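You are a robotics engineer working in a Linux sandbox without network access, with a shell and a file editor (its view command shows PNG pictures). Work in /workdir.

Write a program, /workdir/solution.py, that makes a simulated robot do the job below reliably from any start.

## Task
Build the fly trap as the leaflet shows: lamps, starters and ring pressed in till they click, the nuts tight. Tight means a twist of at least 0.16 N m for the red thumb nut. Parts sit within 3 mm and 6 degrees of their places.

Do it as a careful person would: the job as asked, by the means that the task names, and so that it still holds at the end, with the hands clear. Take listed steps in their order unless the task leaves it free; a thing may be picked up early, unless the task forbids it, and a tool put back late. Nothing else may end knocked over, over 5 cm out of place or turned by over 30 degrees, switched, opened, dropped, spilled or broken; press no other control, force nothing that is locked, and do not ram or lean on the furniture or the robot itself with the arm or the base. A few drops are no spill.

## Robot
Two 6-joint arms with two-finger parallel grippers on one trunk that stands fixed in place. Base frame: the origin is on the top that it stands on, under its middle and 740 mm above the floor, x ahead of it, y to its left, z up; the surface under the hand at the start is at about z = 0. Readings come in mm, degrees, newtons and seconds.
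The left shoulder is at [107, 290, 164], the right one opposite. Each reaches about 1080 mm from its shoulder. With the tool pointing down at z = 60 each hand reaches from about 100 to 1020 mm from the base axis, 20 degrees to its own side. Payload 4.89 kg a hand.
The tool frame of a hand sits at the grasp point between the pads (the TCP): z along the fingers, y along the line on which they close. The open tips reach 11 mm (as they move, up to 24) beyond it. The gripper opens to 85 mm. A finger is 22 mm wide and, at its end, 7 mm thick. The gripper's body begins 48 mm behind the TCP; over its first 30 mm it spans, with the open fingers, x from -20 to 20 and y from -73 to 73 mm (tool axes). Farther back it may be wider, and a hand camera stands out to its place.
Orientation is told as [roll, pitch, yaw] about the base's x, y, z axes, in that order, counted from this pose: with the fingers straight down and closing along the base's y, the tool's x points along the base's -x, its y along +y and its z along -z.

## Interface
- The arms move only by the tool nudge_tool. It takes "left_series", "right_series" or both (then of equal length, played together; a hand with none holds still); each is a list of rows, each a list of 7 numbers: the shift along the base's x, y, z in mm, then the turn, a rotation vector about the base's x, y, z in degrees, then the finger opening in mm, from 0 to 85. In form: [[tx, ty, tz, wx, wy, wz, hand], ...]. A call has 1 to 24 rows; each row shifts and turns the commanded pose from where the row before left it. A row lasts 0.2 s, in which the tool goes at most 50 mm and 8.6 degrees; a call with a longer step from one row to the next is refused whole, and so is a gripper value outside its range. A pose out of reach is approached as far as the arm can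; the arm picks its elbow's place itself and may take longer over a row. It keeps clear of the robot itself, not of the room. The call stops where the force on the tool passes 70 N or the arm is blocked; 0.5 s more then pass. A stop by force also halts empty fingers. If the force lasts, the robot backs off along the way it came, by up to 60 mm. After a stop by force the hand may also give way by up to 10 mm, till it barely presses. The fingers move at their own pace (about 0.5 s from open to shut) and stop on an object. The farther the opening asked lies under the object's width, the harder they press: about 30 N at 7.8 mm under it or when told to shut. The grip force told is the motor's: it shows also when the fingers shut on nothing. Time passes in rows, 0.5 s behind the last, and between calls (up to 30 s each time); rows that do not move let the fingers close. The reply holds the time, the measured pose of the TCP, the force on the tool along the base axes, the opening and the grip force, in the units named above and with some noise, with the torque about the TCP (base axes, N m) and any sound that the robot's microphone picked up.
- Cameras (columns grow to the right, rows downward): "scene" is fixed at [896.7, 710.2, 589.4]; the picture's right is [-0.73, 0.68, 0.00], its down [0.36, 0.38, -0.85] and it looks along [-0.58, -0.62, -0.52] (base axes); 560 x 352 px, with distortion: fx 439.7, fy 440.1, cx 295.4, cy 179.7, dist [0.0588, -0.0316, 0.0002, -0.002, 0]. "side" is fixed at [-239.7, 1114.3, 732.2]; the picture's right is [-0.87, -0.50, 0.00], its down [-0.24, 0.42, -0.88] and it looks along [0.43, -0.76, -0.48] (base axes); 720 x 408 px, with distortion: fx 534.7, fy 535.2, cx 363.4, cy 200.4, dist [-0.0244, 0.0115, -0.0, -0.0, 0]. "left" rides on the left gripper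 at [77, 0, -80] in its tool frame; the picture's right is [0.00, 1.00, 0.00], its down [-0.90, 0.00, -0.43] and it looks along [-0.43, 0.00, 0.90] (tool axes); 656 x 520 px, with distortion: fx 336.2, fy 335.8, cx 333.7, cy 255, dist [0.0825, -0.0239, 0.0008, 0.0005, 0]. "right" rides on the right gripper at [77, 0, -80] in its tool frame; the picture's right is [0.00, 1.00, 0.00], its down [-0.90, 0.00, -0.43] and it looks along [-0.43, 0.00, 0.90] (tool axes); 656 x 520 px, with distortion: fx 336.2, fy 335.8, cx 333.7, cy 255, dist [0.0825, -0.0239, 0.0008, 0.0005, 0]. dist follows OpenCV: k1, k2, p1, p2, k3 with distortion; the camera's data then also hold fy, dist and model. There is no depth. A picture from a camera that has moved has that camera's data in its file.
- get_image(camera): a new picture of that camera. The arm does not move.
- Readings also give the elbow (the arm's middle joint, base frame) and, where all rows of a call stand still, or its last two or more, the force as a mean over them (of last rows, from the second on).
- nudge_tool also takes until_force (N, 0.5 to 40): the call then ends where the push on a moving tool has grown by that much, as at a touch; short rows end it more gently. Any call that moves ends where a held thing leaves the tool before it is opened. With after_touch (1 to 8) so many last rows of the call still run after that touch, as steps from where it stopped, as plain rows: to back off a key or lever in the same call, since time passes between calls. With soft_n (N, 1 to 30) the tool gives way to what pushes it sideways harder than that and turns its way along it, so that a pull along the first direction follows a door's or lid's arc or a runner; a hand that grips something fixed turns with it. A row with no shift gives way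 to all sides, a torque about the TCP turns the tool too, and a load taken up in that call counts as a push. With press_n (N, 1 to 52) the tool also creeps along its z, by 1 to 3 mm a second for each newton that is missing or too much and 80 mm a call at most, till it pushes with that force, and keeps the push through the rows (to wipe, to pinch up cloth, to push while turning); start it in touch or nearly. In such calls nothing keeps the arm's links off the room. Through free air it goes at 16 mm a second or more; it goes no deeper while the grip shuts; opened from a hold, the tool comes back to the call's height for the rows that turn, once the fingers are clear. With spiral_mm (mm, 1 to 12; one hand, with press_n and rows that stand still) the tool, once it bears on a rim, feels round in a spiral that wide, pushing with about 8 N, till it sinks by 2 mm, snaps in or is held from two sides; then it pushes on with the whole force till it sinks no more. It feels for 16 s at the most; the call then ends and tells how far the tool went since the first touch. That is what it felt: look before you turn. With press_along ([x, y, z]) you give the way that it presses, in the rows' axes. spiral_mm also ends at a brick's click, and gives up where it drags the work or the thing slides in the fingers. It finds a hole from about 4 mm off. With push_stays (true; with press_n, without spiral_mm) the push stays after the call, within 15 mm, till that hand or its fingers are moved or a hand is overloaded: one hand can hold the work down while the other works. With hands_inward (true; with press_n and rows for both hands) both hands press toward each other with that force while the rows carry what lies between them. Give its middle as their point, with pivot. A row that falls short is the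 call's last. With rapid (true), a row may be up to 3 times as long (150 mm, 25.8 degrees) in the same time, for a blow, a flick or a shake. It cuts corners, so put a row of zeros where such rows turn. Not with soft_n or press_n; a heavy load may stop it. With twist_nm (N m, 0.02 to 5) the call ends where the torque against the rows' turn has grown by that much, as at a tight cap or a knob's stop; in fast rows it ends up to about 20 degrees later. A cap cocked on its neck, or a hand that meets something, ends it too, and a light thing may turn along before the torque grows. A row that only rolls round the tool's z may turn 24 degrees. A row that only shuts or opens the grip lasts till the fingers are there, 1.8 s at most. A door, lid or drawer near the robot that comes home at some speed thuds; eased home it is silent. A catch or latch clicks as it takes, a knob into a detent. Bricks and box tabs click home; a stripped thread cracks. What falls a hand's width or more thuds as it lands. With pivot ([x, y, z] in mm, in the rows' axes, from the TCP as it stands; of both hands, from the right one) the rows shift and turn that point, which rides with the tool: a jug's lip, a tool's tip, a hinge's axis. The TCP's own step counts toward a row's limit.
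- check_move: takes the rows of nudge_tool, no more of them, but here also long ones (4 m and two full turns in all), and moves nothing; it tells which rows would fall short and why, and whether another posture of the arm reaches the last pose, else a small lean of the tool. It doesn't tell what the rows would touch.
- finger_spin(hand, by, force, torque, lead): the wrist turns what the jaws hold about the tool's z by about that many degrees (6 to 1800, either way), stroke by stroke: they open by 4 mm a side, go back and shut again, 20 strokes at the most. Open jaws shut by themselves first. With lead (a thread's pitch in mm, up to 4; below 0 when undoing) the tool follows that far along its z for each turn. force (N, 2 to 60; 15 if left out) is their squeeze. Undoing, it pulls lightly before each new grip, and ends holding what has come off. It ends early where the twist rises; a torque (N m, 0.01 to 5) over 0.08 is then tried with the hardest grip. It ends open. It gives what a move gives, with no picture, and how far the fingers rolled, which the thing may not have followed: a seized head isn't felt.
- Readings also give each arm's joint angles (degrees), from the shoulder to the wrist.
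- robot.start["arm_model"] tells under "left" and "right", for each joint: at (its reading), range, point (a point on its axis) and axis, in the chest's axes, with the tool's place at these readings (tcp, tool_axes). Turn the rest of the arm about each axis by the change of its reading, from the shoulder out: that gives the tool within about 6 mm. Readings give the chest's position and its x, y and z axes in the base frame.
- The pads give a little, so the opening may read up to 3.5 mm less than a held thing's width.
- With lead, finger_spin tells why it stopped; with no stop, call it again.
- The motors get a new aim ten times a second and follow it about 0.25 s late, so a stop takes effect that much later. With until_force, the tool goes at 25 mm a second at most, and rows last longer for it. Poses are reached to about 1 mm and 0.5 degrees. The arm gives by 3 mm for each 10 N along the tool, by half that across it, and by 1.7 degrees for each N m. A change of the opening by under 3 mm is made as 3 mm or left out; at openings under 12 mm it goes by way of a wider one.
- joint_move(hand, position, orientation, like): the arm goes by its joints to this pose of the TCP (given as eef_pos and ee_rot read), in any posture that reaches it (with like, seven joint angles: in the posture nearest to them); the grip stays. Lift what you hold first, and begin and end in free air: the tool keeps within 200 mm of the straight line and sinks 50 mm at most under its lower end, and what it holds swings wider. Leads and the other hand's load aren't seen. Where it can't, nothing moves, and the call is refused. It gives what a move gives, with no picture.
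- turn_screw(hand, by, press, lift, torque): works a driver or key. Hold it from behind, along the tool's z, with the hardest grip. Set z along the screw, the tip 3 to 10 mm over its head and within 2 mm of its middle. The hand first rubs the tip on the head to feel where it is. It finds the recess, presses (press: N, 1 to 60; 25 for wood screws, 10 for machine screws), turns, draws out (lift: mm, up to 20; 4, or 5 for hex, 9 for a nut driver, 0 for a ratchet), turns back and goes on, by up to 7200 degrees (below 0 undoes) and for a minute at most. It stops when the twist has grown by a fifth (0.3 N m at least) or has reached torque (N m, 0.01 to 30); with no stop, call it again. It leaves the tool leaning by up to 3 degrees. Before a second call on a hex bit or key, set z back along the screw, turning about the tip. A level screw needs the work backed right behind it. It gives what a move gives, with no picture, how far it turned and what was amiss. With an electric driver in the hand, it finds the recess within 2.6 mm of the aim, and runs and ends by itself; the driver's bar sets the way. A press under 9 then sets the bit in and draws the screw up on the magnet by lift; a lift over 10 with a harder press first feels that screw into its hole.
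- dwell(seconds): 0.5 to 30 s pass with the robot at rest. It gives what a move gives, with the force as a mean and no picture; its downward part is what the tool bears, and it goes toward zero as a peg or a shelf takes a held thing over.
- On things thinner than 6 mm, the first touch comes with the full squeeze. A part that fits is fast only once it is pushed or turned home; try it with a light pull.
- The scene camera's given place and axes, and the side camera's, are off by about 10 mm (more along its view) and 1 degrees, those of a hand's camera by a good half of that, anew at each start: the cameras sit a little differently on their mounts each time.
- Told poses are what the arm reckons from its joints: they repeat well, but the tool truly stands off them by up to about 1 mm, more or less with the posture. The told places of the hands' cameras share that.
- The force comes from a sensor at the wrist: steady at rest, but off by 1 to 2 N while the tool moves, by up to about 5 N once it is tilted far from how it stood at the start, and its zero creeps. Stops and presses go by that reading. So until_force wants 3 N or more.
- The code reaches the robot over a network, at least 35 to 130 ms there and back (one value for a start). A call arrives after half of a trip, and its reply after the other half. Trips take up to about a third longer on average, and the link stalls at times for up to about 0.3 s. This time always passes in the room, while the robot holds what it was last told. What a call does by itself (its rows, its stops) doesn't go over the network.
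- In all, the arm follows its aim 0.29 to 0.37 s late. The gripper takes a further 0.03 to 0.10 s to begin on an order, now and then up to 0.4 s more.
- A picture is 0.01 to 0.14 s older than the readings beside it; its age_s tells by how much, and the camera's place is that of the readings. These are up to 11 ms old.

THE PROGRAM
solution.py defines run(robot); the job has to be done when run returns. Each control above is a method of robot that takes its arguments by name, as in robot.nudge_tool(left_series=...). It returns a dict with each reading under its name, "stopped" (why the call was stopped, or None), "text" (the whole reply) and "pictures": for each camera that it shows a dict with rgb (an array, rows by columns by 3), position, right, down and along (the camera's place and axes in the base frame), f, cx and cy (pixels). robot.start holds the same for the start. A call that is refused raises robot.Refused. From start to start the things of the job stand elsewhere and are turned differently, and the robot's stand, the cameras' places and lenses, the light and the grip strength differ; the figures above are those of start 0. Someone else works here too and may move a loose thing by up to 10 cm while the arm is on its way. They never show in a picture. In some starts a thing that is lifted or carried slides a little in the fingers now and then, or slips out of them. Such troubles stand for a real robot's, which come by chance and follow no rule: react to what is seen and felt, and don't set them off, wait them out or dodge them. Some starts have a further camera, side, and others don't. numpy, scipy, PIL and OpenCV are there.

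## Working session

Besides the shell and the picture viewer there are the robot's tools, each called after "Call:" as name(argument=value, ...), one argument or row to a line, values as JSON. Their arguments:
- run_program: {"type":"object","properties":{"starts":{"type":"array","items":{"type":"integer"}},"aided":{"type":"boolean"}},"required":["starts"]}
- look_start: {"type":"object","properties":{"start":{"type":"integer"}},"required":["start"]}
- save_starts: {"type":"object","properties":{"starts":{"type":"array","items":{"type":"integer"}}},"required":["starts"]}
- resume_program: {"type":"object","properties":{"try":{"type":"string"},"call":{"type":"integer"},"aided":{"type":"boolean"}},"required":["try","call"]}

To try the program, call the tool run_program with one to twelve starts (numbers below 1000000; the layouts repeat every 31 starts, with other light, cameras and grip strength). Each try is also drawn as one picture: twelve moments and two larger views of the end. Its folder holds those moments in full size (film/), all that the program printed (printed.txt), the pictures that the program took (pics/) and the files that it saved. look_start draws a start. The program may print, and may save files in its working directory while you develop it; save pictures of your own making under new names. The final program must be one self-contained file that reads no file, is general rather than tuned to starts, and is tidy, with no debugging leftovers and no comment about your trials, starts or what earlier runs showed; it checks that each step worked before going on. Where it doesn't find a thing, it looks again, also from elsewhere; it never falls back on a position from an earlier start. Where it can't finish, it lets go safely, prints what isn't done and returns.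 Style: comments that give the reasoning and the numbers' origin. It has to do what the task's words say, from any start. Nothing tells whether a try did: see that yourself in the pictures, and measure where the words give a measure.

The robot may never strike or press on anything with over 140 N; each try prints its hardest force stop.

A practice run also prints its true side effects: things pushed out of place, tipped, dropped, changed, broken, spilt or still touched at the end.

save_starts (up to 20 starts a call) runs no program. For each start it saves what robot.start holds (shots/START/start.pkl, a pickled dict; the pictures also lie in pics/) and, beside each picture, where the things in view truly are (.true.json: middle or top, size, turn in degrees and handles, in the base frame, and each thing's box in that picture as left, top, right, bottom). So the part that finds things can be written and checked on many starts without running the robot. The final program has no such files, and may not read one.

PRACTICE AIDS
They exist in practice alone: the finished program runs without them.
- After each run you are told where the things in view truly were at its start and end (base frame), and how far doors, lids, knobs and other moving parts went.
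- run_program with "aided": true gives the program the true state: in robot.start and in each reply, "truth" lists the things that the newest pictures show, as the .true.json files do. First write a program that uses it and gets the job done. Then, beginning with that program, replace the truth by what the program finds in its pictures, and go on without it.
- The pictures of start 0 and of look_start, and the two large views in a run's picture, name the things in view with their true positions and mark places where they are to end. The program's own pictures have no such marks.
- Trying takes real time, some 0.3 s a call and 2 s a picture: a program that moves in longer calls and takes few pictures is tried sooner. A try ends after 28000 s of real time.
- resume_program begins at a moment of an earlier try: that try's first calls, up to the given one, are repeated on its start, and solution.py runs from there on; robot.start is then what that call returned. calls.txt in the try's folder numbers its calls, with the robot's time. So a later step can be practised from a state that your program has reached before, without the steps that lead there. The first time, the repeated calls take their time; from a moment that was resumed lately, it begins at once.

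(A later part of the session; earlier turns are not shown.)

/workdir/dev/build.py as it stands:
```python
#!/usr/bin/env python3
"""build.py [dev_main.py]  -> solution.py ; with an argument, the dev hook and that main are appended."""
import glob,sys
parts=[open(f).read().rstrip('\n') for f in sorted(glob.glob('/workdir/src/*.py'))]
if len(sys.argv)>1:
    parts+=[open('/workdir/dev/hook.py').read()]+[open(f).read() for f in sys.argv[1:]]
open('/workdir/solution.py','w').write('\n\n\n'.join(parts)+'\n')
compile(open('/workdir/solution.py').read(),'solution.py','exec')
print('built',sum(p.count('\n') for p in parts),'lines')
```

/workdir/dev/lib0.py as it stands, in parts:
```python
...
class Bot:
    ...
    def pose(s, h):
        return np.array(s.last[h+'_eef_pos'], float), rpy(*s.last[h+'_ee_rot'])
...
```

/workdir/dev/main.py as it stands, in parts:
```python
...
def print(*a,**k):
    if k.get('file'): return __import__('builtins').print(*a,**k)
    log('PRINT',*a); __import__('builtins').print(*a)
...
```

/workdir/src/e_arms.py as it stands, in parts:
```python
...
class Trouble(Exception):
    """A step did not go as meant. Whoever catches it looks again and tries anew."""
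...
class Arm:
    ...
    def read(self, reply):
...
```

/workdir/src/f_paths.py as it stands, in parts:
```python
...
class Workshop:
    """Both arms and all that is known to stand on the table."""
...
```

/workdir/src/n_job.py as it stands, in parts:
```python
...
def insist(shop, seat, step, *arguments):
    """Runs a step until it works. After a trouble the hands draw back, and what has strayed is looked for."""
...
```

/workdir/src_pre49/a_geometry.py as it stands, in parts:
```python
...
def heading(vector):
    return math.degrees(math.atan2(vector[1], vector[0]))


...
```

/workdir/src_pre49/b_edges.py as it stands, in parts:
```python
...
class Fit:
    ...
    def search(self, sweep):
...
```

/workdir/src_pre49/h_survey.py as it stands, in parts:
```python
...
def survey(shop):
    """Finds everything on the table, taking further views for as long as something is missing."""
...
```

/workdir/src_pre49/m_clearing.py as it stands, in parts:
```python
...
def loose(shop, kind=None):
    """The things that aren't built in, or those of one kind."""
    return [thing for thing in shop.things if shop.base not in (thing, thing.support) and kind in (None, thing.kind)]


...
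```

```bash
cd /workdir && cat src/h_survey.py; sed -n 1,140p src/i_holds.py
```

```text
# ----------------------------------------------------------------------------
# The survey of the table, and the cameras' calibration on the base
# ----------------------------------------------------------------------------
# Large things come first: once they are known, they can't be mistaken for the small ones.
KIT = {"roof": 1, "easel": 1, "panel rack": 1, "post rack": 1, "tray": 1, "lamp": 2, "starter": 2, "nut": 4,
       "block": 1, "ring": 1}
UNCALIBRATED = (20, 20, 15, 1.5, 1.5, 15)    # a mount is off by up to 15 mm and 1 degree


def eye_on(target, azimuth, tilt, distance):
    """A camera pose that looks at the target, toward this heading and `tilt` degrees off straight down."""
    return frame(target) @ turn(z=azimuth) @ turn(y=-tilt) @ DOWN @ turn(z=90) @ shift(z=-distance)


def view(shop, arm, eye):
    """A shot from this camera pose, or None where the arm can't get there."""
    tool = arm.tool_for_eye(eye)
    if shop.space(arm, other_gives_way=True).gap(Posture.reaching(arm.sign, tool), arm.body(85)) < TRAVEL_GAP:
        return None
    if not arm.held:
        arm.asked = 85.0    # open fingers leave the middle of the picture free
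    try:
        shop.travel(arm, tool)
    except NoWay:
        return None
    return arm.look()


def measure_table(shop, shot):
    """The table's left edge stands out against the dark floor; the wall runs along its right edge."""
    ys = np.arange(380, 950, 2.0)
    floor = vote_map([shot], "dark", Boxes(), np.arange(60, 460, 8.0), ys, 0).mean(0)
    edge = np.cumsum(floor).argmin()
    if floor[edge:edge + 30].mean() > 0.3:
        shop.wall = min(shop.wall, ys[edge] - TABLE_WIDTH + 12)
        return True
    return False


def calibrate(shop, arm):
    """Finds how the camera sits on its mount. Seen from all round, the base's many edges only stay in one place
    if the mount is right; the hand's own finger pads tie the camera to the tool."""
    base, deck = shop.base, apply(shop.base.pose, (0, 0, DECK))
    shots, sightings = [], []
    for aside, azimuth, tilt, distance in (((0, 0), 0, 0, 290), ((40, 0), 0, 38, 290), ((0, 0), -75, 20, 290),
                                           ((0, 90), -20, 10, 330), ((0, -90), 20, 20, 330), ((0, 0), 90, 22, 290)):
        target = deck + [aside[0], arm.sign * aside[1], 0]
        shot = view(shop, arm, eye_on(target, arm.sign * azimuth, tilt, distance))
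        if shot is None:
            continue
        seen = inv(shot.eye) @ base.pose
        pivot = apply(seen, (0, 0, DECK))
        fit = Fit([(shot, base.shape, lambda v: moved_about(pivot, v) @ seen, shot.robot.at(inv(shot.eye)))],
                  (20, 20, 20, 2, 2, 2), {0: (24, 1.2), 1: (24, 1.2), 2: (20, 4)})
        if fit.share > 0.75:
            shots.append(shot)
            sightings.append(moved_about(pivot, fit.values) @ seen)
    if len(shots) < 4:
        raise Trouble(f"the {arm.name} camera did not see the base often enough to be calibrated")

    def placed(values):
        return moved_about(deck, (*values[6:9], 0, 0, values[9])) @ level

    def seen_in(shot):
        return lambda values: inv(shot.tool @ MOUNT @ displaced(values[:6])) @ placed(values)

    def misfit(values):
        corners = rectangle(60, 100, DECK)
        return np.ravel([apply(seen_in(shot)(values), corners) - apply(seen, corners)
                         for shot, seen in zip(shots, sightings)])

    level = shift(*base.pose[:2, 3]) @ turn(z=heading(base.pose[:3, 0]))
    jobs = [(shot, base.shape, seen_in(shot), shot.robot.at(inv(shot.eye))) for shot in shots]
    jobs += [(shot, pads_shape(shot.opening), lambda v: inv(MOUNT @ displaced(v[:6])), Boxes()) for shot in shots[:2]]
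    fit = Fit(jobs, (15, 15, 15, 2, 2, 2, 30, 30, 1.0, 5), start=least_squares(misfit, np.zeros(10)).x)
    if min(fit.shares[:len(shots)]) < 0.7:
        raise Trouble(f"the {arm.name} camera's views of the base disagree")
    arm.camera_fix, base.pose = fit.values[:6], placed(fit.values)
    return shots


def lookouts(shop):
    """Camera poses that between them show the whole table, the most telling first.
    The later ones peer in between the arms' feet, and behind the racks and the base."""
    middle = shop.wall + TABLE_WIDTH / 2
    for arm, x, y, azimuth, tilt in (
            (shop.left, 480, middle + 290, 0, 0), (shop.right, 330, middle - 300, 0, 0),
            (shop.left, 200, 250, -60, 0), (shop.right, 200, -250, 60, 0), (shop.left, 620, middle + 100, 0, 20),
            (shop.right, 130, 250, 90, 25), (shop.left, 130, -250, -90, 25), (shop.left, 480, middle + 500, 0, 0),
            (shop.left, 380, middle - 450, -70, 25), (shop.right, 420, middle - 420, -30, 15),
            (shop.left, 330, middle + 200, -90, 0), (shop.right, 330, middle, 90, 0)):
        yield arm, eye_on((x, y, 0), azimuth, tilt, 500)


def first_look(shop):
    """Measures the table, finds the base and calibrates both cameras; returns all the shots taken."""
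    for arm in shop.arms:
        arm.glide(shift(z=max(5.0, 380 - arm.tool[2, 3])) @ arm.tool, FAST)
    shots = []
    for y in (420, 560, 300):
        shots.append(view(shop, shop.left, eye_on((300, y, 0), 0, 0, 540)))
        if shots[-1] and measure_table(shop, shots[-1]):
            break
    middle = shop.wall + TABLE_WIDTH / 2
    for x, y in ((340, 40), (340, 220), (480, 40), (340, -150)):
        shots.append(view(shop, shop.left, eye_on((x, middle + y, 0), 0, 0, 520)))
        found = shots[-1] and find("base", 1, shots[-1:], [], shop.table(), UNCALIBRATED)
        if found:
            shop.base = found[0]
            break
    else:
        raise Trouble("the base is nowhere to be seen")
    shop.things.append(shop.base)
    shots = [shot for shot in shots if shot] + calibrate(shop, shop.left) + calibrate(shop, shop.right)
    for shot in shots:
        shot.eye = shot.tool @ MOUNT @ displaced(shot.arm.camera_fix)
    return shots


def survey(shop):
    """Finds everything on the table, taking further views for as long as something is missing."""
    shop.things = []
    shots = first_look(shop)
    missing = dict(KIT)
    for count, (arm, eye) in enumerate(lookouts(shop)):
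        shot = view(shop, arm, eye)
        shots += [shot] * bool(shot)
        if count == 0 or not shot:
            continue
        for kind in KIT:
            if missing[kind]:
                found = find(kind, missing[kind], shots, shop.things, shop.table())
                missing[kind] -= len(found)
                for thing in found:
                    (first, _), *load = RACKS.get(kind, [(kind, STANDING)])
                    board = Thing(first, thing.pose)
                    shop.things += [board] + [Thing(part, thing.pose @ pose, board) for part, pose in load]
        if not any(missing.values()):
            break
    if any(missing[kind] for kind in ("easel", *RACKS)):
        raise Trouble("the racks and the leaflet were not all found, so the arms can't be moved safely")
    shop.unseen = Boxes()


def close_look(shop, points, azimuths, tilts, distances, but=(), arms=None):
    """A shot that shows these points, from the first free one of the viewpoints, or None."""
    points = np.array(points, float)
    target, blinds = points.mean(0), shop.blinds(but).grown(-0.5)
    arms = arms or sorted((arm for arm in shop.arms if not arm.held), key=lambda arm: -arm.sign * target[1])
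    ranks = itertools.product(*(enumerate(choices) for choices in (azimuths, tilts, distances)))
    for (_, azimuth), (_, tilt), (_, distance) in sorted(ranks, key=lambda trio: sum(rank for rank, _ in trio)):
        eye = eye_on(target, azimuth, tilt, distance)
        if blinds.hide(eye[:3, 3], points).any(0).mean() < 0.2:
            for arm in arms:
                shot = view(shop, arm, eye)
                if shot and shot.robot.hide(shot.eye[:3, 3], points).any(0).mean() < 0.2:
                    return shot
    return None
# ----------------------------------------------------------------------------
# Ways to hold the parts
# ----------------------------------------------------------------------------
class Hold:
    """The pads pinch `width` mm at the point `at` of a part, closing along `across` and coming from `coming`.
    The fingertips go `depth` mm past that point, which lies `aside` mm off the pads' middle line.
    `pose` is the tool's pose in the part's frame."""

    def __init__(self, at, coming, across, width, depth, aside, play, cost):
        self.at, self.width, self.depth, self.cost = np.array(at, float), width, depth, cost
        self.for_fitting = False    # whether the part can be put in its place like this
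        self.opening = min(85.0, max(13.0, width + 2 * play))    # under 12 mm the fingers swing wide first
        ahead, across = -unit(np.array(coming, float)), unit(np.array(across, float))
        axes = np.column_stack([np.cross(across, ahead), across, ahead])
        self.pose = frame(self.at, axes) @ shift(-aside, 0, depth - tip_reach(width))
        self.way_in = -Z            # where the hand comes from, in the tool frame

    def tool(self, thing, before=0.0):
        """The tool's pose on this thing, or so many mm before it gets there."""
        return thing.pose @ self.pose @ frame(before * self.way_in)


def holds_around(at, upward, across, width, depth, leans, cost=0.0, plays=(7.0, 3.0), room=math.inf):
    """Holds from `upward`, leaning about the closing line by each angle, with the camera on either side.
    Where the table lies `room` mm under the pinch, the tips stay 2 mm above it."""
    holds = []
    for lean, side, play in itertools.product(leans, (1, -1), plays):
        coming = apply(turn(*(lean * np.array(across, float))), upward)
        # A leaning finger dips its corner, 8 mm off its middle, lower than its tip. If the tip then fell short of
        # going 4.5 mm past the pinch, it would squirt the part out; so the pinch moves toward that corner.
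        sine, cosine = abs(math.sin(math.radians(lean))), math.cos(math.radians(lean))
        aside = np.clip((min(depth, 4.5) * cosine + 8 * sine - (room - 2)) / sine, 0, 7) if lean else 0.0
        reach = min(depth, (room - 2 - (8 - aside) * sine) / cosine)
        holds.append(Hold(at, coming, side * np.array(across), width, reach, -side * np.sign(lean) * aside, play,
                          cost + abs(lean) / 12 + (play < plays[0]) * 2.5))
    return holds


LEANS = (0, -12, 12, -25, 25, -38, 38, -50, 50)    # the steep ones reach in under the arms' own shoulders
NUT_PINCH = (0, 0, 9)


def holds_from_above(kind):
    """Holds on a part that stands as it will in the trap."""
    if kind == "tray":
        holds = holds_around((-54.5, 0, 11), Z, Y, 14, 8, (-10, 0, -22, -35), room=11)
    elif kind == "roof":
        holds = holds_around((0, 0, 15), Z, X, 44, 8, LEANS[:5], room=11)
    elif kind == "card":
        holds = holds_around((0, 0, 89), Z, X, 3, 16, LEANS[:3], plays=(6.0,))
    elif kind.endswith("grille"):
        holds = holds_around((0, 0, 99), Z, X, 4, 25, LEANS[:3], plays=(6.0,))
    elif kind == "post":
        holds = [hold for across in (X, Y) for hold in holds_around((0, 0, 97), Z, across, 20, 15, LEANS[:3])]
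    elif kind == "lamp":
        holds = holds_around((0, 0, 78), Z, X, 12, 18, (0,))
    elif kind == "ring":
        holds = holds_around((0, 0, 34), Z, X, 6.6, 13, (0,))
    elif kind == "starter":
        holds = holds_around((0, 0, 27), Z, X, 21, 10, (0,))
    elif kind == "block":
        holds = [hold for across in (X, Y) for hold in holds_around((0, 0, 12), Z, across, 39, 8, LEANS, room=12)]
    else:
        holds = [hold for angle in range(0, 180, 30)
                 for hold in holds_around(NUT_PINCH, Z, apply(turn(z=angle), X), 23.5, 4, LEANS, room=9)]
    for hold in holds:
        hold.for_fitting = True
    return holds


# Where the first hand takes a part that lies on its side, leaving its top end free: (height on the axis, width).
LOW_PINCHES = {"lamp": [(18.5, 36), (43, 26.8)], "starter": [(3, 21)], "ring": [(-1, 10), (-3.5, 10), (-6, 10)],
               "post": [(40, 20)], "nut": [(7.5, 23.5)]}
# Further places, good enough to carry it to a better spot.
OTHER_PINCHES = {"lamp": [(60, 26.8), (18.5, 36), (85, 26.8)], "starter": [(18, 21), (32, 21)], "ring": [(33, 34.4)],
                 "post": [(70, 20)], "nut": [(7.5, 23.5)]}


def is_upright(thing):
    return thing.pose[2, 2] > 0.95


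def is_upturned(pose):
    return pose[2, 2] < -0.95


def holds_on_upturned(kind):
    if kind == "tray":
        return holds_around((-54.5, 0, 10), -Z, Y, 14, 7, (0, 12, 25, 38, 50), room=9.5)
    at, width, room = ((0, 0, 8), 23.5, 7) if kind == "nut" else ((0, 0, 14), 21, 22)
    return [hold for angle in range(0, 180, 30)
            for hold in holds_around(at, -Z, apply(turn(z=angle), X), width, 4, LEANS, room=room)]


def holds_from_the_side(thing, pinches, leans, cost=0):
    """Holds on a part that lies on its side, from whichever side is up."""
    upward = thing.pose[2, :3] * [1, 1, 0]
    if thing.kind in ("lamp", "ring"):
        upward = X * np.sign(upward[0])
    across = unit(np.cross(Z, upward))
    holds = [hold for rank, (height, width) in enumerate(pinches)
             for hold in holds_around((0, 0, height), thing.pose[2, :3], across, width, 9, leans, cost + rank,
                                      room=apply(thing.pose, (0, 0, height))[2])]
    # The pads must not land on a wider piece beside the pinch: the lamp's housing or the ring's collar.
    return [hold for hold in holds if thing.kind not in ("lamp", "ring")
            or finger_boxes(hold.width + 1).grown([2, 0, 0]).at(hold.pose).gap(thing.shape.boxes) > 0]


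def holds_for_passing(thing, cost=0):
    return holds_from_the_side(thing, LOW_PINCHES.get(thing.kind, []), LEANS[:7], cost)


def drawn_back(holds, upward):
    """The moderately leaning holds, 6 mm farther back along the table, for a part that lies close to an arm's foot."""
    shorter = []
    for hold in map(copy.copy, holds):
        back = upward * (hold.pose[:3, 2] @ upward) - hold.pose[:3, 2]
        if 0.3 < norm(back) < 0.7:
            hold.pose, hold.cost, hold.for_fitting = frame(6 * unit(back)) @ hold.pose, hold.cost + 1.5, False
            shorter.append(hold)
    return shorter


def holds_for_carrying(thing):
    upward = thing.pose[2, :3]
    if is_upturned(thing.pose):
        return holds_on_upturned(thing.kind)
    if is_upright(thing):
        holds = holds_from_above(thing.kind)
    else:
        holds = holds_from_the_side(thing, OTHER_PINCHES.get(thing.kind, []), LEANS) + holds_for_passing(thing, cost=1)
        if thing.kind == "starter":    # by its two ends
            holds += holds_around((0, 0, 18), upward, Z, 36, 9, LEANS, cost=1, room=10.5)
    if thing.kind == "tray":    # by one of its walls, which are 3 to 7 mm thick
        for x, y, across in ((38.5, 0, X), (0, 43.5, Y), (0, -43.5, Y)):
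            holds += holds_around((x, y, 12), Z, across, 5.5, 8, LEANS[:7], cost=1, plays=(6.0,), room=9)
    return holds + drawn_back(holds, upward) if thing.kind in ("nut", "starter") else holds


def turned_alike(kind):
```

```bash
cd /workdir && cat > dev/x_stand.py <<'E'
def run(robot):
    global let_go
    shop = Workshop(robot)
    survey(shop)
    for t in loose(shop, "lamp"):
        print("lamp", t.pose[:3, 3].round(1), t.pose[:3, 2].round(2), round(heading(t.pose[:3, 0]), 1))
    plain, count = let_go, []

    def let_go(arm, back=50.0):
        plain(arm, back)
        if not count and shop.unchecked:
            count.append(1)
            raise Trouble("test of the resumed check")
    insist(shop, SEATS[1], build_in, SEATS[1])
    print("built", [s.kind for s in shop.built], shop.unchecked)
E
python dev/build.py && cp solution.py tmp/solution_049.py && python dev/build.py dev/x_stand.py && tail -20 solution.py && python -c "import ast;ast.parse(open('solution.py').read())"
```

```text
built 2638 lines
built 2776 lines
        if arm.force[2]>limit: break



def run(robot):
    global let_go
    shop = Workshop(robot)
    survey(shop)
    for t in loose(shop, "lamp"):
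        print("lamp", t.pose[:3, 3].round(1), t.pose[:3, 2].round(2), round(heading(t.pose[:3, 0]), 1))
    plain, count = let_go, []

    def let_go(arm, back=50.0):
        plain(arm, back)
        if not count and shop.unchecked:
            count.append(1)
            raise Trouble("test of the resumed check")
    insist(shop, SEATS[1], build_in, SEATS[1])
    print("built", [s.kind for s in shop.built], shop.unchecked)
```

Call:
run_program(
  starts=[21,28],
)

```text
start 21: the program crashed; ended at 6 s after 6 calls; force stops 0; side effects: none; picture: runs/049_start21/film.png
truly, at the start (base frame, mm): wide grille middle [462.0, 207.0, 59.0], turned -80.0 degrees; narrow grille middle [381.0, 255.0, 59.0], turned -80.0 degrees; wide grille middle [498.0, 213.0, 59.0], turned -80.0 degrees; narrow grille middle [402.0, 135.0, 59.0], turned -80.0 degrees; yellow trap card middle [427.0, 201.0, 59.0], turned -80.0 degrees; grooved post middle [307.0, 263.0, 72.0], turned -89.0 degrees; grooved post middle [308.0, 227.0, 72.0], turned -89.0 degrees; grooved post middle [309.0, 191.0, 72.0], turned -89.0 degrees; grooved post middle [310.0, 155.0, 72.0], turned -89.0 degrees; fly trap roof middle [341.0, -407.0, 12.0], turned -87.0 degrees; orange catch tray middle [143.0, -184.0, 10.0], turned -9.0 degrees; blue lamp middle [233.0, 59.0, 51.0], turned -64.0 degrees; lamp starter middle [551.0, -40.0, 11.0], turned 149.0 degrees; blue lamp middle [173.0, -29.0, 8.0], turned -110.0 degrees; lamp starter middle [160.0, 185.0, 11.0], turned -136.0 degrees; red thumb nut middle [128.0, -579.0, 8.0], turned 26.0 degrees
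truly, at the end (base frame, mm): wide grille middle [462.0, 207.0, 59.0], turned -80.0 degrees; narrow grille middle [381.0, 255.0, 59.0], turned -80.0 degrees; wide grille middle [498.0, 213.0, 59.0], turned -80.0 degrees; narrow grille middle [402.0, 135.0, 59.0], turned -80.0 degrees; yellow trap card middle [427.0, 201.0, 59.0], turned -80.0 degrees; grooved post middle [307.0, 263.0, 72.0], turned -89.0 degrees; grooved post middle [308.0, 227.0, 72.0], turned -89.0 degrees; grooved post middle [309.0, 191.0, 72.0], turned -89.0 degrees; grooved post middle [310.0, 155.0, 72.0], turned -89.0 degrees; fly trap roof middle [341.0, -407.0, 12.0], turned -87.0 degrees; orange catch tray middle [143.0, -184.0, 10.0], turned -9.0 degrees; blue lamp middle [233.0, 59.0, 51.0], turned -64.0 degrees; lamp starter middle [551.0, -40.0, 11.0], turned 149.0 degrees; blue lamp middle [173.0, -29.0, 8.0], turned -110.0 degrees; lamp starter middle [160.0, 185.0, 11.0], turned -136.0 degrees; red thumb nut middle [128.0, -579.0, 8.0], turned 26.0 degrees
Traceback (most recent call last):
  File "solution.py", line 2810, in run
    survey(shop)
    ~~~~~~^^^^^^
  File "solution.py", line 1461, in survey
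    shots = first_look(shop)
  File "solution.py", line 1439, in first_look
    shots.append(view(shop, shop.left, eye_on((300, y, 0), 0, 0, 540)))
                 ~~~~^^^^^^^^^^^^^^^^^^^^^^^^^^^^^^^^^^^^^^^^^^^^^^^^^
  File "solution.py", line 1364, in view
    return arm.look()
           ~~~~~~~~^^
  File "solution.py", line 2714, in _look2
    s=_look(self); s.n=REC.n
                       ^^^^^
AttributeError: 'NoneType' object has no attribute 'n'

start 28: the program crashed; ended at 6 s after 6 calls; force stops 0; side effects: none; picture: runs/049_start28/film.png
truly, at the start (base frame, mm): wide grille middle [515.0, 248.0, 59.0], turned -90.0 degrees; narrow grille middle [443.0, 309.0, 59.0], turned -90.0 degrees; wide grille middle [551.0, 248.0, 59.0], turned -90.0 degrees; narrow grille middle [443.0, 187.0, 59.0], turned -90.0 degrees; yellow trap card middle [479.0, 248.0, 59.0], turned -90.0 degrees; grooved post middle [371.0, 438.0, 72.0], turned -86.0 degrees; grooved post middle [374.0, 402.0, 72.0], turned -86.0 degrees; grooved post middle [376.0, 367.0, 72.0], turned -86.0 degrees; grooved post middle [379.0, 331.0, 72.0], turned -86.0 degrees; fly trap roof middle [426.0, -377.0, 12.0], turned 70.0 degrees; orange catch tray middle [167.0, 91.0, 10.0], turned -49.0 degrees; blue lamp middle [246.0, 295.0, 51.0], turned -30.0 degrees; lamp starter middle [567.0, -7.0, 11.0], turned -32.0 degrees; blue lamp middle [655.0, 228.0, 8.0], turned 170.0 degrees; lamp starter middle [286.0, 423.0, 11.0], turned 151.0 degrees; red thumb nut middle [300.0, -185.0, 8.0], turned -101.0 degrees
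truly, at the end (base frame, mm): wide grille middle [515.0, 248.0, 59.0], turned -90.0 degrees; narrow grille middle [443.0, 309.0, 59.0], turned -90.0 degrees; wide grille middle [551.0, 248.0, 59.0], turned -90.0 degrees; narrow grille middle [443.0, 187.0, 59.0], turned -90.0 degrees; yellow trap card middle [479.0, 248.0, 59.0], turned -90.0 degrees; grooved post middle [371.0, 438.0, 72.0], turned -86.0 degrees; grooved post middle [374.0, 402.0, 72.0], turned -86.0 degrees; grooved post middle [376.0, 367.0, 72.0], turned -86.0 degrees; grooved post middle [379.0, 331.0, 72.0], turned -86.0 degrees; fly trap roof middle [426.0, -377.0, 12.0], turned 70.0 degrees; orange catch tray middle [167.0, 91.0, 10.0], turned -49.0 degrees; blue lamp middle [246.0, 295.0, 51.0], turned -30.0 degrees; lamp starter middle [567.0, -7.0, 11.0], turned -32.0 degrees; blue lamp middle [655.0, 228.0, 8.0], turned 170.0 degrees; lamp starter middle [286.0, 423.0, 11.0], turned 151.0 degrees; red thumb nut middle [300.0, -185.0, 8.0], turned -101.0 degrees
Traceback (most recent call last):
  File "solution.py", line 2810, in run
    survey(shop)
    ~~~~~~^^^^^^
  File "solution.py", line 1461, in survey
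    shots = first_look(shop)
  File "solution.py", line 1439, in first_look
    shots.append(view(shop, shop.left, eye_on((300, y, 0), 0, 0, 540)))
                 ~~~~^^^^^^^^^^^^^^^^^^^^^^^^^^^^^^^^^^^^^^^^^^^^^^^^^
  File "solution.py", line 1364, in view
    return arm.look()
           ~~~~~~~~^^
  File "solution.py", line 2714, in _look2
    s=_look(self); s.n=REC.n
                       ^^^^^
AttributeError: 'NoneType' object has no attribute 'n'
```

```bash
cd /workdir && (cat tmp/solution_049.py; echo; echo; cat dev/x_stand.py) > solution.py && grep -c REC solution.py; python -c "import ast;ast.parse(open('solution.py').read())"; wc -l solution.py
```

```text
0
2695 solution.py
```

Call:
run_program(
  starts=[21,28],
)

```text
start 21: the program ran to its end; ended at 137 s after 100 calls; force stops 0; side effects: none; picture: runs/050_start21/film.png
truly, at the start (base frame, mm): wide grille middle [462.0, 207.0, 59.0], turned -80.0 degrees; narrow grille middle [381.0, 255.0, 59.0], turned -80.0 degrees; wide grille middle [498.0, 213.0, 59.0], turned -80.0 degrees; narrow grille middle [402.0, 135.0, 59.0], turned -80.0 degrees; yellow trap card middle [427.0, 201.0, 59.0], turned -80.0 degrees; grooved post middle [307.0, 263.0, 72.0], turned -89.0 degrees; grooved post middle [308.0, 227.0, 72.0], turned -89.0 degrees; grooved post middle [309.0, 191.0, 72.0], turned -89.0 degrees; grooved post middle [310.0, 155.0, 72.0], turned -89.0 degrees; fly trap roof middle [341.0, -407.0, 12.0], turned -87.0 degrees; orange catch tray middle [143.0, -184.0, 10.0], turned -9.0 degrees; blue lamp middle [233.0, 59.0, 51.0], turned -64.0 degrees; lamp starter middle [551.0, -40.0, 11.0], turned 149.0 degrees; blue lamp middle [173.0, -29.0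, 8.0], turned -110.0 degrees; lamp starter middle [160.0, 185.0, 11.0], turned -136.0 degrees; red thumb nut middle [128.0, -579.0, 8.0], turned 26.0 degrees
truly, at the end (base frame, mm): wide grille middle [462.0, 207.0, 59.0], turned -80.0 degrees; narrow grille middle [381.0, 255.0, 59.0], turned -80.0 degrees; wide grille middle [498.0, 213.0, 59.0], turned -80.0 degrees; narrow grille middle [402.0, 135.0, 59.0], turned -80.0 degrees; yellow trap card middle [427.0, 201.0, 59.0], turned -80.0 degrees; grooved post middle [307.0, 263.0, 72.0], turned -89.0 degrees; grooved post middle [308.0, 227.0, 72.0], turned -89.0 degrees; grooved post middle [309.0, 191.0, 72.0], turned -89.0 degrees; grooved post middle [310.0, 155.0, 72.0], turned -89.0 degrees; fly trap roof middle [341.0, -407.0, 12.0], turned -87.0 degrees; orange catch tray middle [143.0, -184.0, 10.0], turned -9.0 degrees; blue lamp middle [317.0, -73.0, 86.0], turned 90.0 degrees; lamp starter middle [551.0, -40.0, 11.0], turned 149.0 degrees; blue lamp middle [173.0, -29.0, 8.0], turned -110.0 degrees; lamp starter middle [160.0, 185.0, 11.0], turned -136.0 degrees; red thumb nut middle [128.0, -579.0, 8.0], turned 26.0 degrees
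lamp [233.2  59.    0. ] [-0. -0.  1.] 25.7
lamp [220.  -46.6  11. ] [-0.94  0.34 -0.05] -20.2
lamp: test of the resumed check
built ['lamp'] {}

start 28: the program ran to its end; ended at 136 s after 104 calls; force stops 0; side effects: none; picture: runs/050_start28/film.png
truly, at the start (base frame, mm): wide grille middle [515.0, 248.0, 59.0], turned -90.0 degrees; narrow grille middle [443.0, 309.0, 59.0], turned -90.0 degrees; wide grille middle [551.0, 248.0, 59.0], turned -90.0 degrees; narrow grille middle [443.0, 187.0, 59.0], turned -90.0 degrees; yellow trap card middle [479.0, 248.0, 59.0], turned -90.0 degrees; grooved post middle [371.0, 438.0, 72.0], turned -86.0 degrees; grooved post middle [374.0, 402.0, 72.0], turned -86.0 degrees; grooved post middle [376.0, 367.0, 72.0], turned -86.0 degrees; grooved post middle [379.0, 331.0, 72.0], turned -86.0 degrees; fly trap roof middle [426.0, -377.0, 12.0], turned 70.0 degrees; orange catch tray middle [167.0, 91.0, 10.0], turned -49.0 degrees; blue lamp middle [246.0, 295.0, 51.0], turned -30.0 degrees; lamp starter middle [567.0, -7.0, 11.0], turned -32.0 degrees; blue lamp middle [655.0, 228.0, 8.0], turned 170.0 degrees; lamp starter middle [286.0, 423.0, 11.0], turned 151.0 degrees; red thumb nut middle [300.0, -185.0, 8.0], turned -101.0 degrees
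truly, at the end (base frame, mm): wide grille middle [515.0, 248.0, 59.0], turned -90.0 degrees; narrow grille middle [443.0, 309.0, 59.0], turned -90.0 degrees; wide grille middle [551.0, 248.0, 59.0], turned -90.0 degrees; narrow grille middle [443.0, 187.0, 59.0], turned -90.0 degrees; yellow trap card middle [479.0, 248.0, 59.0], turned -90.0 degrees; grooved post middle [371.0, 438.0, 72.0], turned -86.0 degrees; grooved post middle [374.0, 402.0, 72.0], turned -86.0 degrees; grooved post middle [376.0, 367.0, 72.0], turned -86.0 degrees; grooved post middle [379.0, 331.0, 72.0], turned -86.0 degrees; fly trap roof middle [426.0, -377.0, 12.0], turned 70.0 degrees; orange catch tray middle [167.0, 91.0, 10.0], turned -49.0 degrees; blue lamp middle [367.0, 27.0, 86.0], turned 90.0 degrees; lamp starter middle [567.0, -7.0, 11.0], turned -32.0 degrees; blue lamp middle [655.0, 228.0, 8.0], turned 170.0 degrees; lamp starter middle [286.0, 423.0, 11.0], turned 151.0 degrees; red thumb nut middle [300.0, -185.0, 8.0], turned -101.0 degrees
lamp [647.4 178.1  10.9] [ 0.17  0.98 -0.05] -99.4
lamp [246.3 295.4  -0. ] [-0.  0.  1.] 59.9
lamp: test of the resumed check
built ['lamp'] {}
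```

```bash
cd /workdir && python dev/build.py && cmp solution.py tmp/solution_049.py && rm -rf src_049 && cp -r src src_049; awk 'length>120' solution.py; python - <<'E'
import ast,builtins,re,collections
src=open('solution.py').read(); t=ast.parse(src)
defined=set(dir(builtins)); used=collections.Counter()
for n in ast.walk(t):
    if isinstance(n,(ast.FunctionDef,ast.ClassDef)): defined.add(n.name)
    elif isinstance(n,ast.arg): defined.add(n.arg)
    elif isinstance(n,ast.alias): defined.add((n.asname or n.name).split('.')[0])
    elif isinstance(n,ast.ExceptHandler) and n.name: defined.add(n.name)
    elif isinstance(n,ast.Name):
        if isinstance(n.ctx,ast.Load): used[n.id]+=1
        else: defined.add(n.id)
    elif isinstance(n,ast.Attribute): used['.'+n.attr]+=1
print('undefined',[u for u in used if not u.startswith('.') and u not in defined])
print('unused',[n.name for n in ast.walk(t) if isinstance(n,(ast.FunctionDef,ast.ClassDef)) and not used[n.name] and not used['.'+n.name] and not n.name.startswith('__')])
print([x.id for n in t.body if isinstance(n,ast.Assign) for g in n.targets for x in ast.walk(g) if isinstance(x,ast.Name) and not used[x.id]])
print([l for l in src.splitlines() if re.search(r'\b(trial|debug|TODO|open\(|pickle|truth|earlier run)',l)])
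E
head -30 solution.py
```

```text
built 2638 lines
undefined []
unused ['run']
[]
[]
"""Builds the fly trap of the leaflet: tray, lamps, starters, card, posts, grilles, roof, nuts and ring.

The two hand cameras survey the table and are calibrated on the trap's base. Each part is found by its colour, placed
by fitting its edges, and picked up; one that lies on its side changes hands to stand upright. The idle arm watches
as it is lined up, and it goes in by touch: until it bears, its catch snaps, or the nut meets its twist. A last look
confirms each step. After any trouble the hands draw back, look again and take the step up anew.
"""
import copy
import itertools
import math

import cv2
import numpy as np
from scipy.ndimage import maximum_filter
from scipy.optimize import least_squares
from scipy.spatial.transform import Rotation

# ----------------------------------------------------------------------------
# Poses (4 x 4 matrices, mm and degrees) and boxes
# ----------------------------------------------------------------------------
X, Y, Z = np.eye(3)
inv = np.linalg.inv
norm = np.linalg.norm


def frame(position=(0, 0, 0), axes=None):
    pose = np.eye(4)
    pose[:3, 3] = position
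    if axes is not None:
        pose[:3, :3] = axes
```

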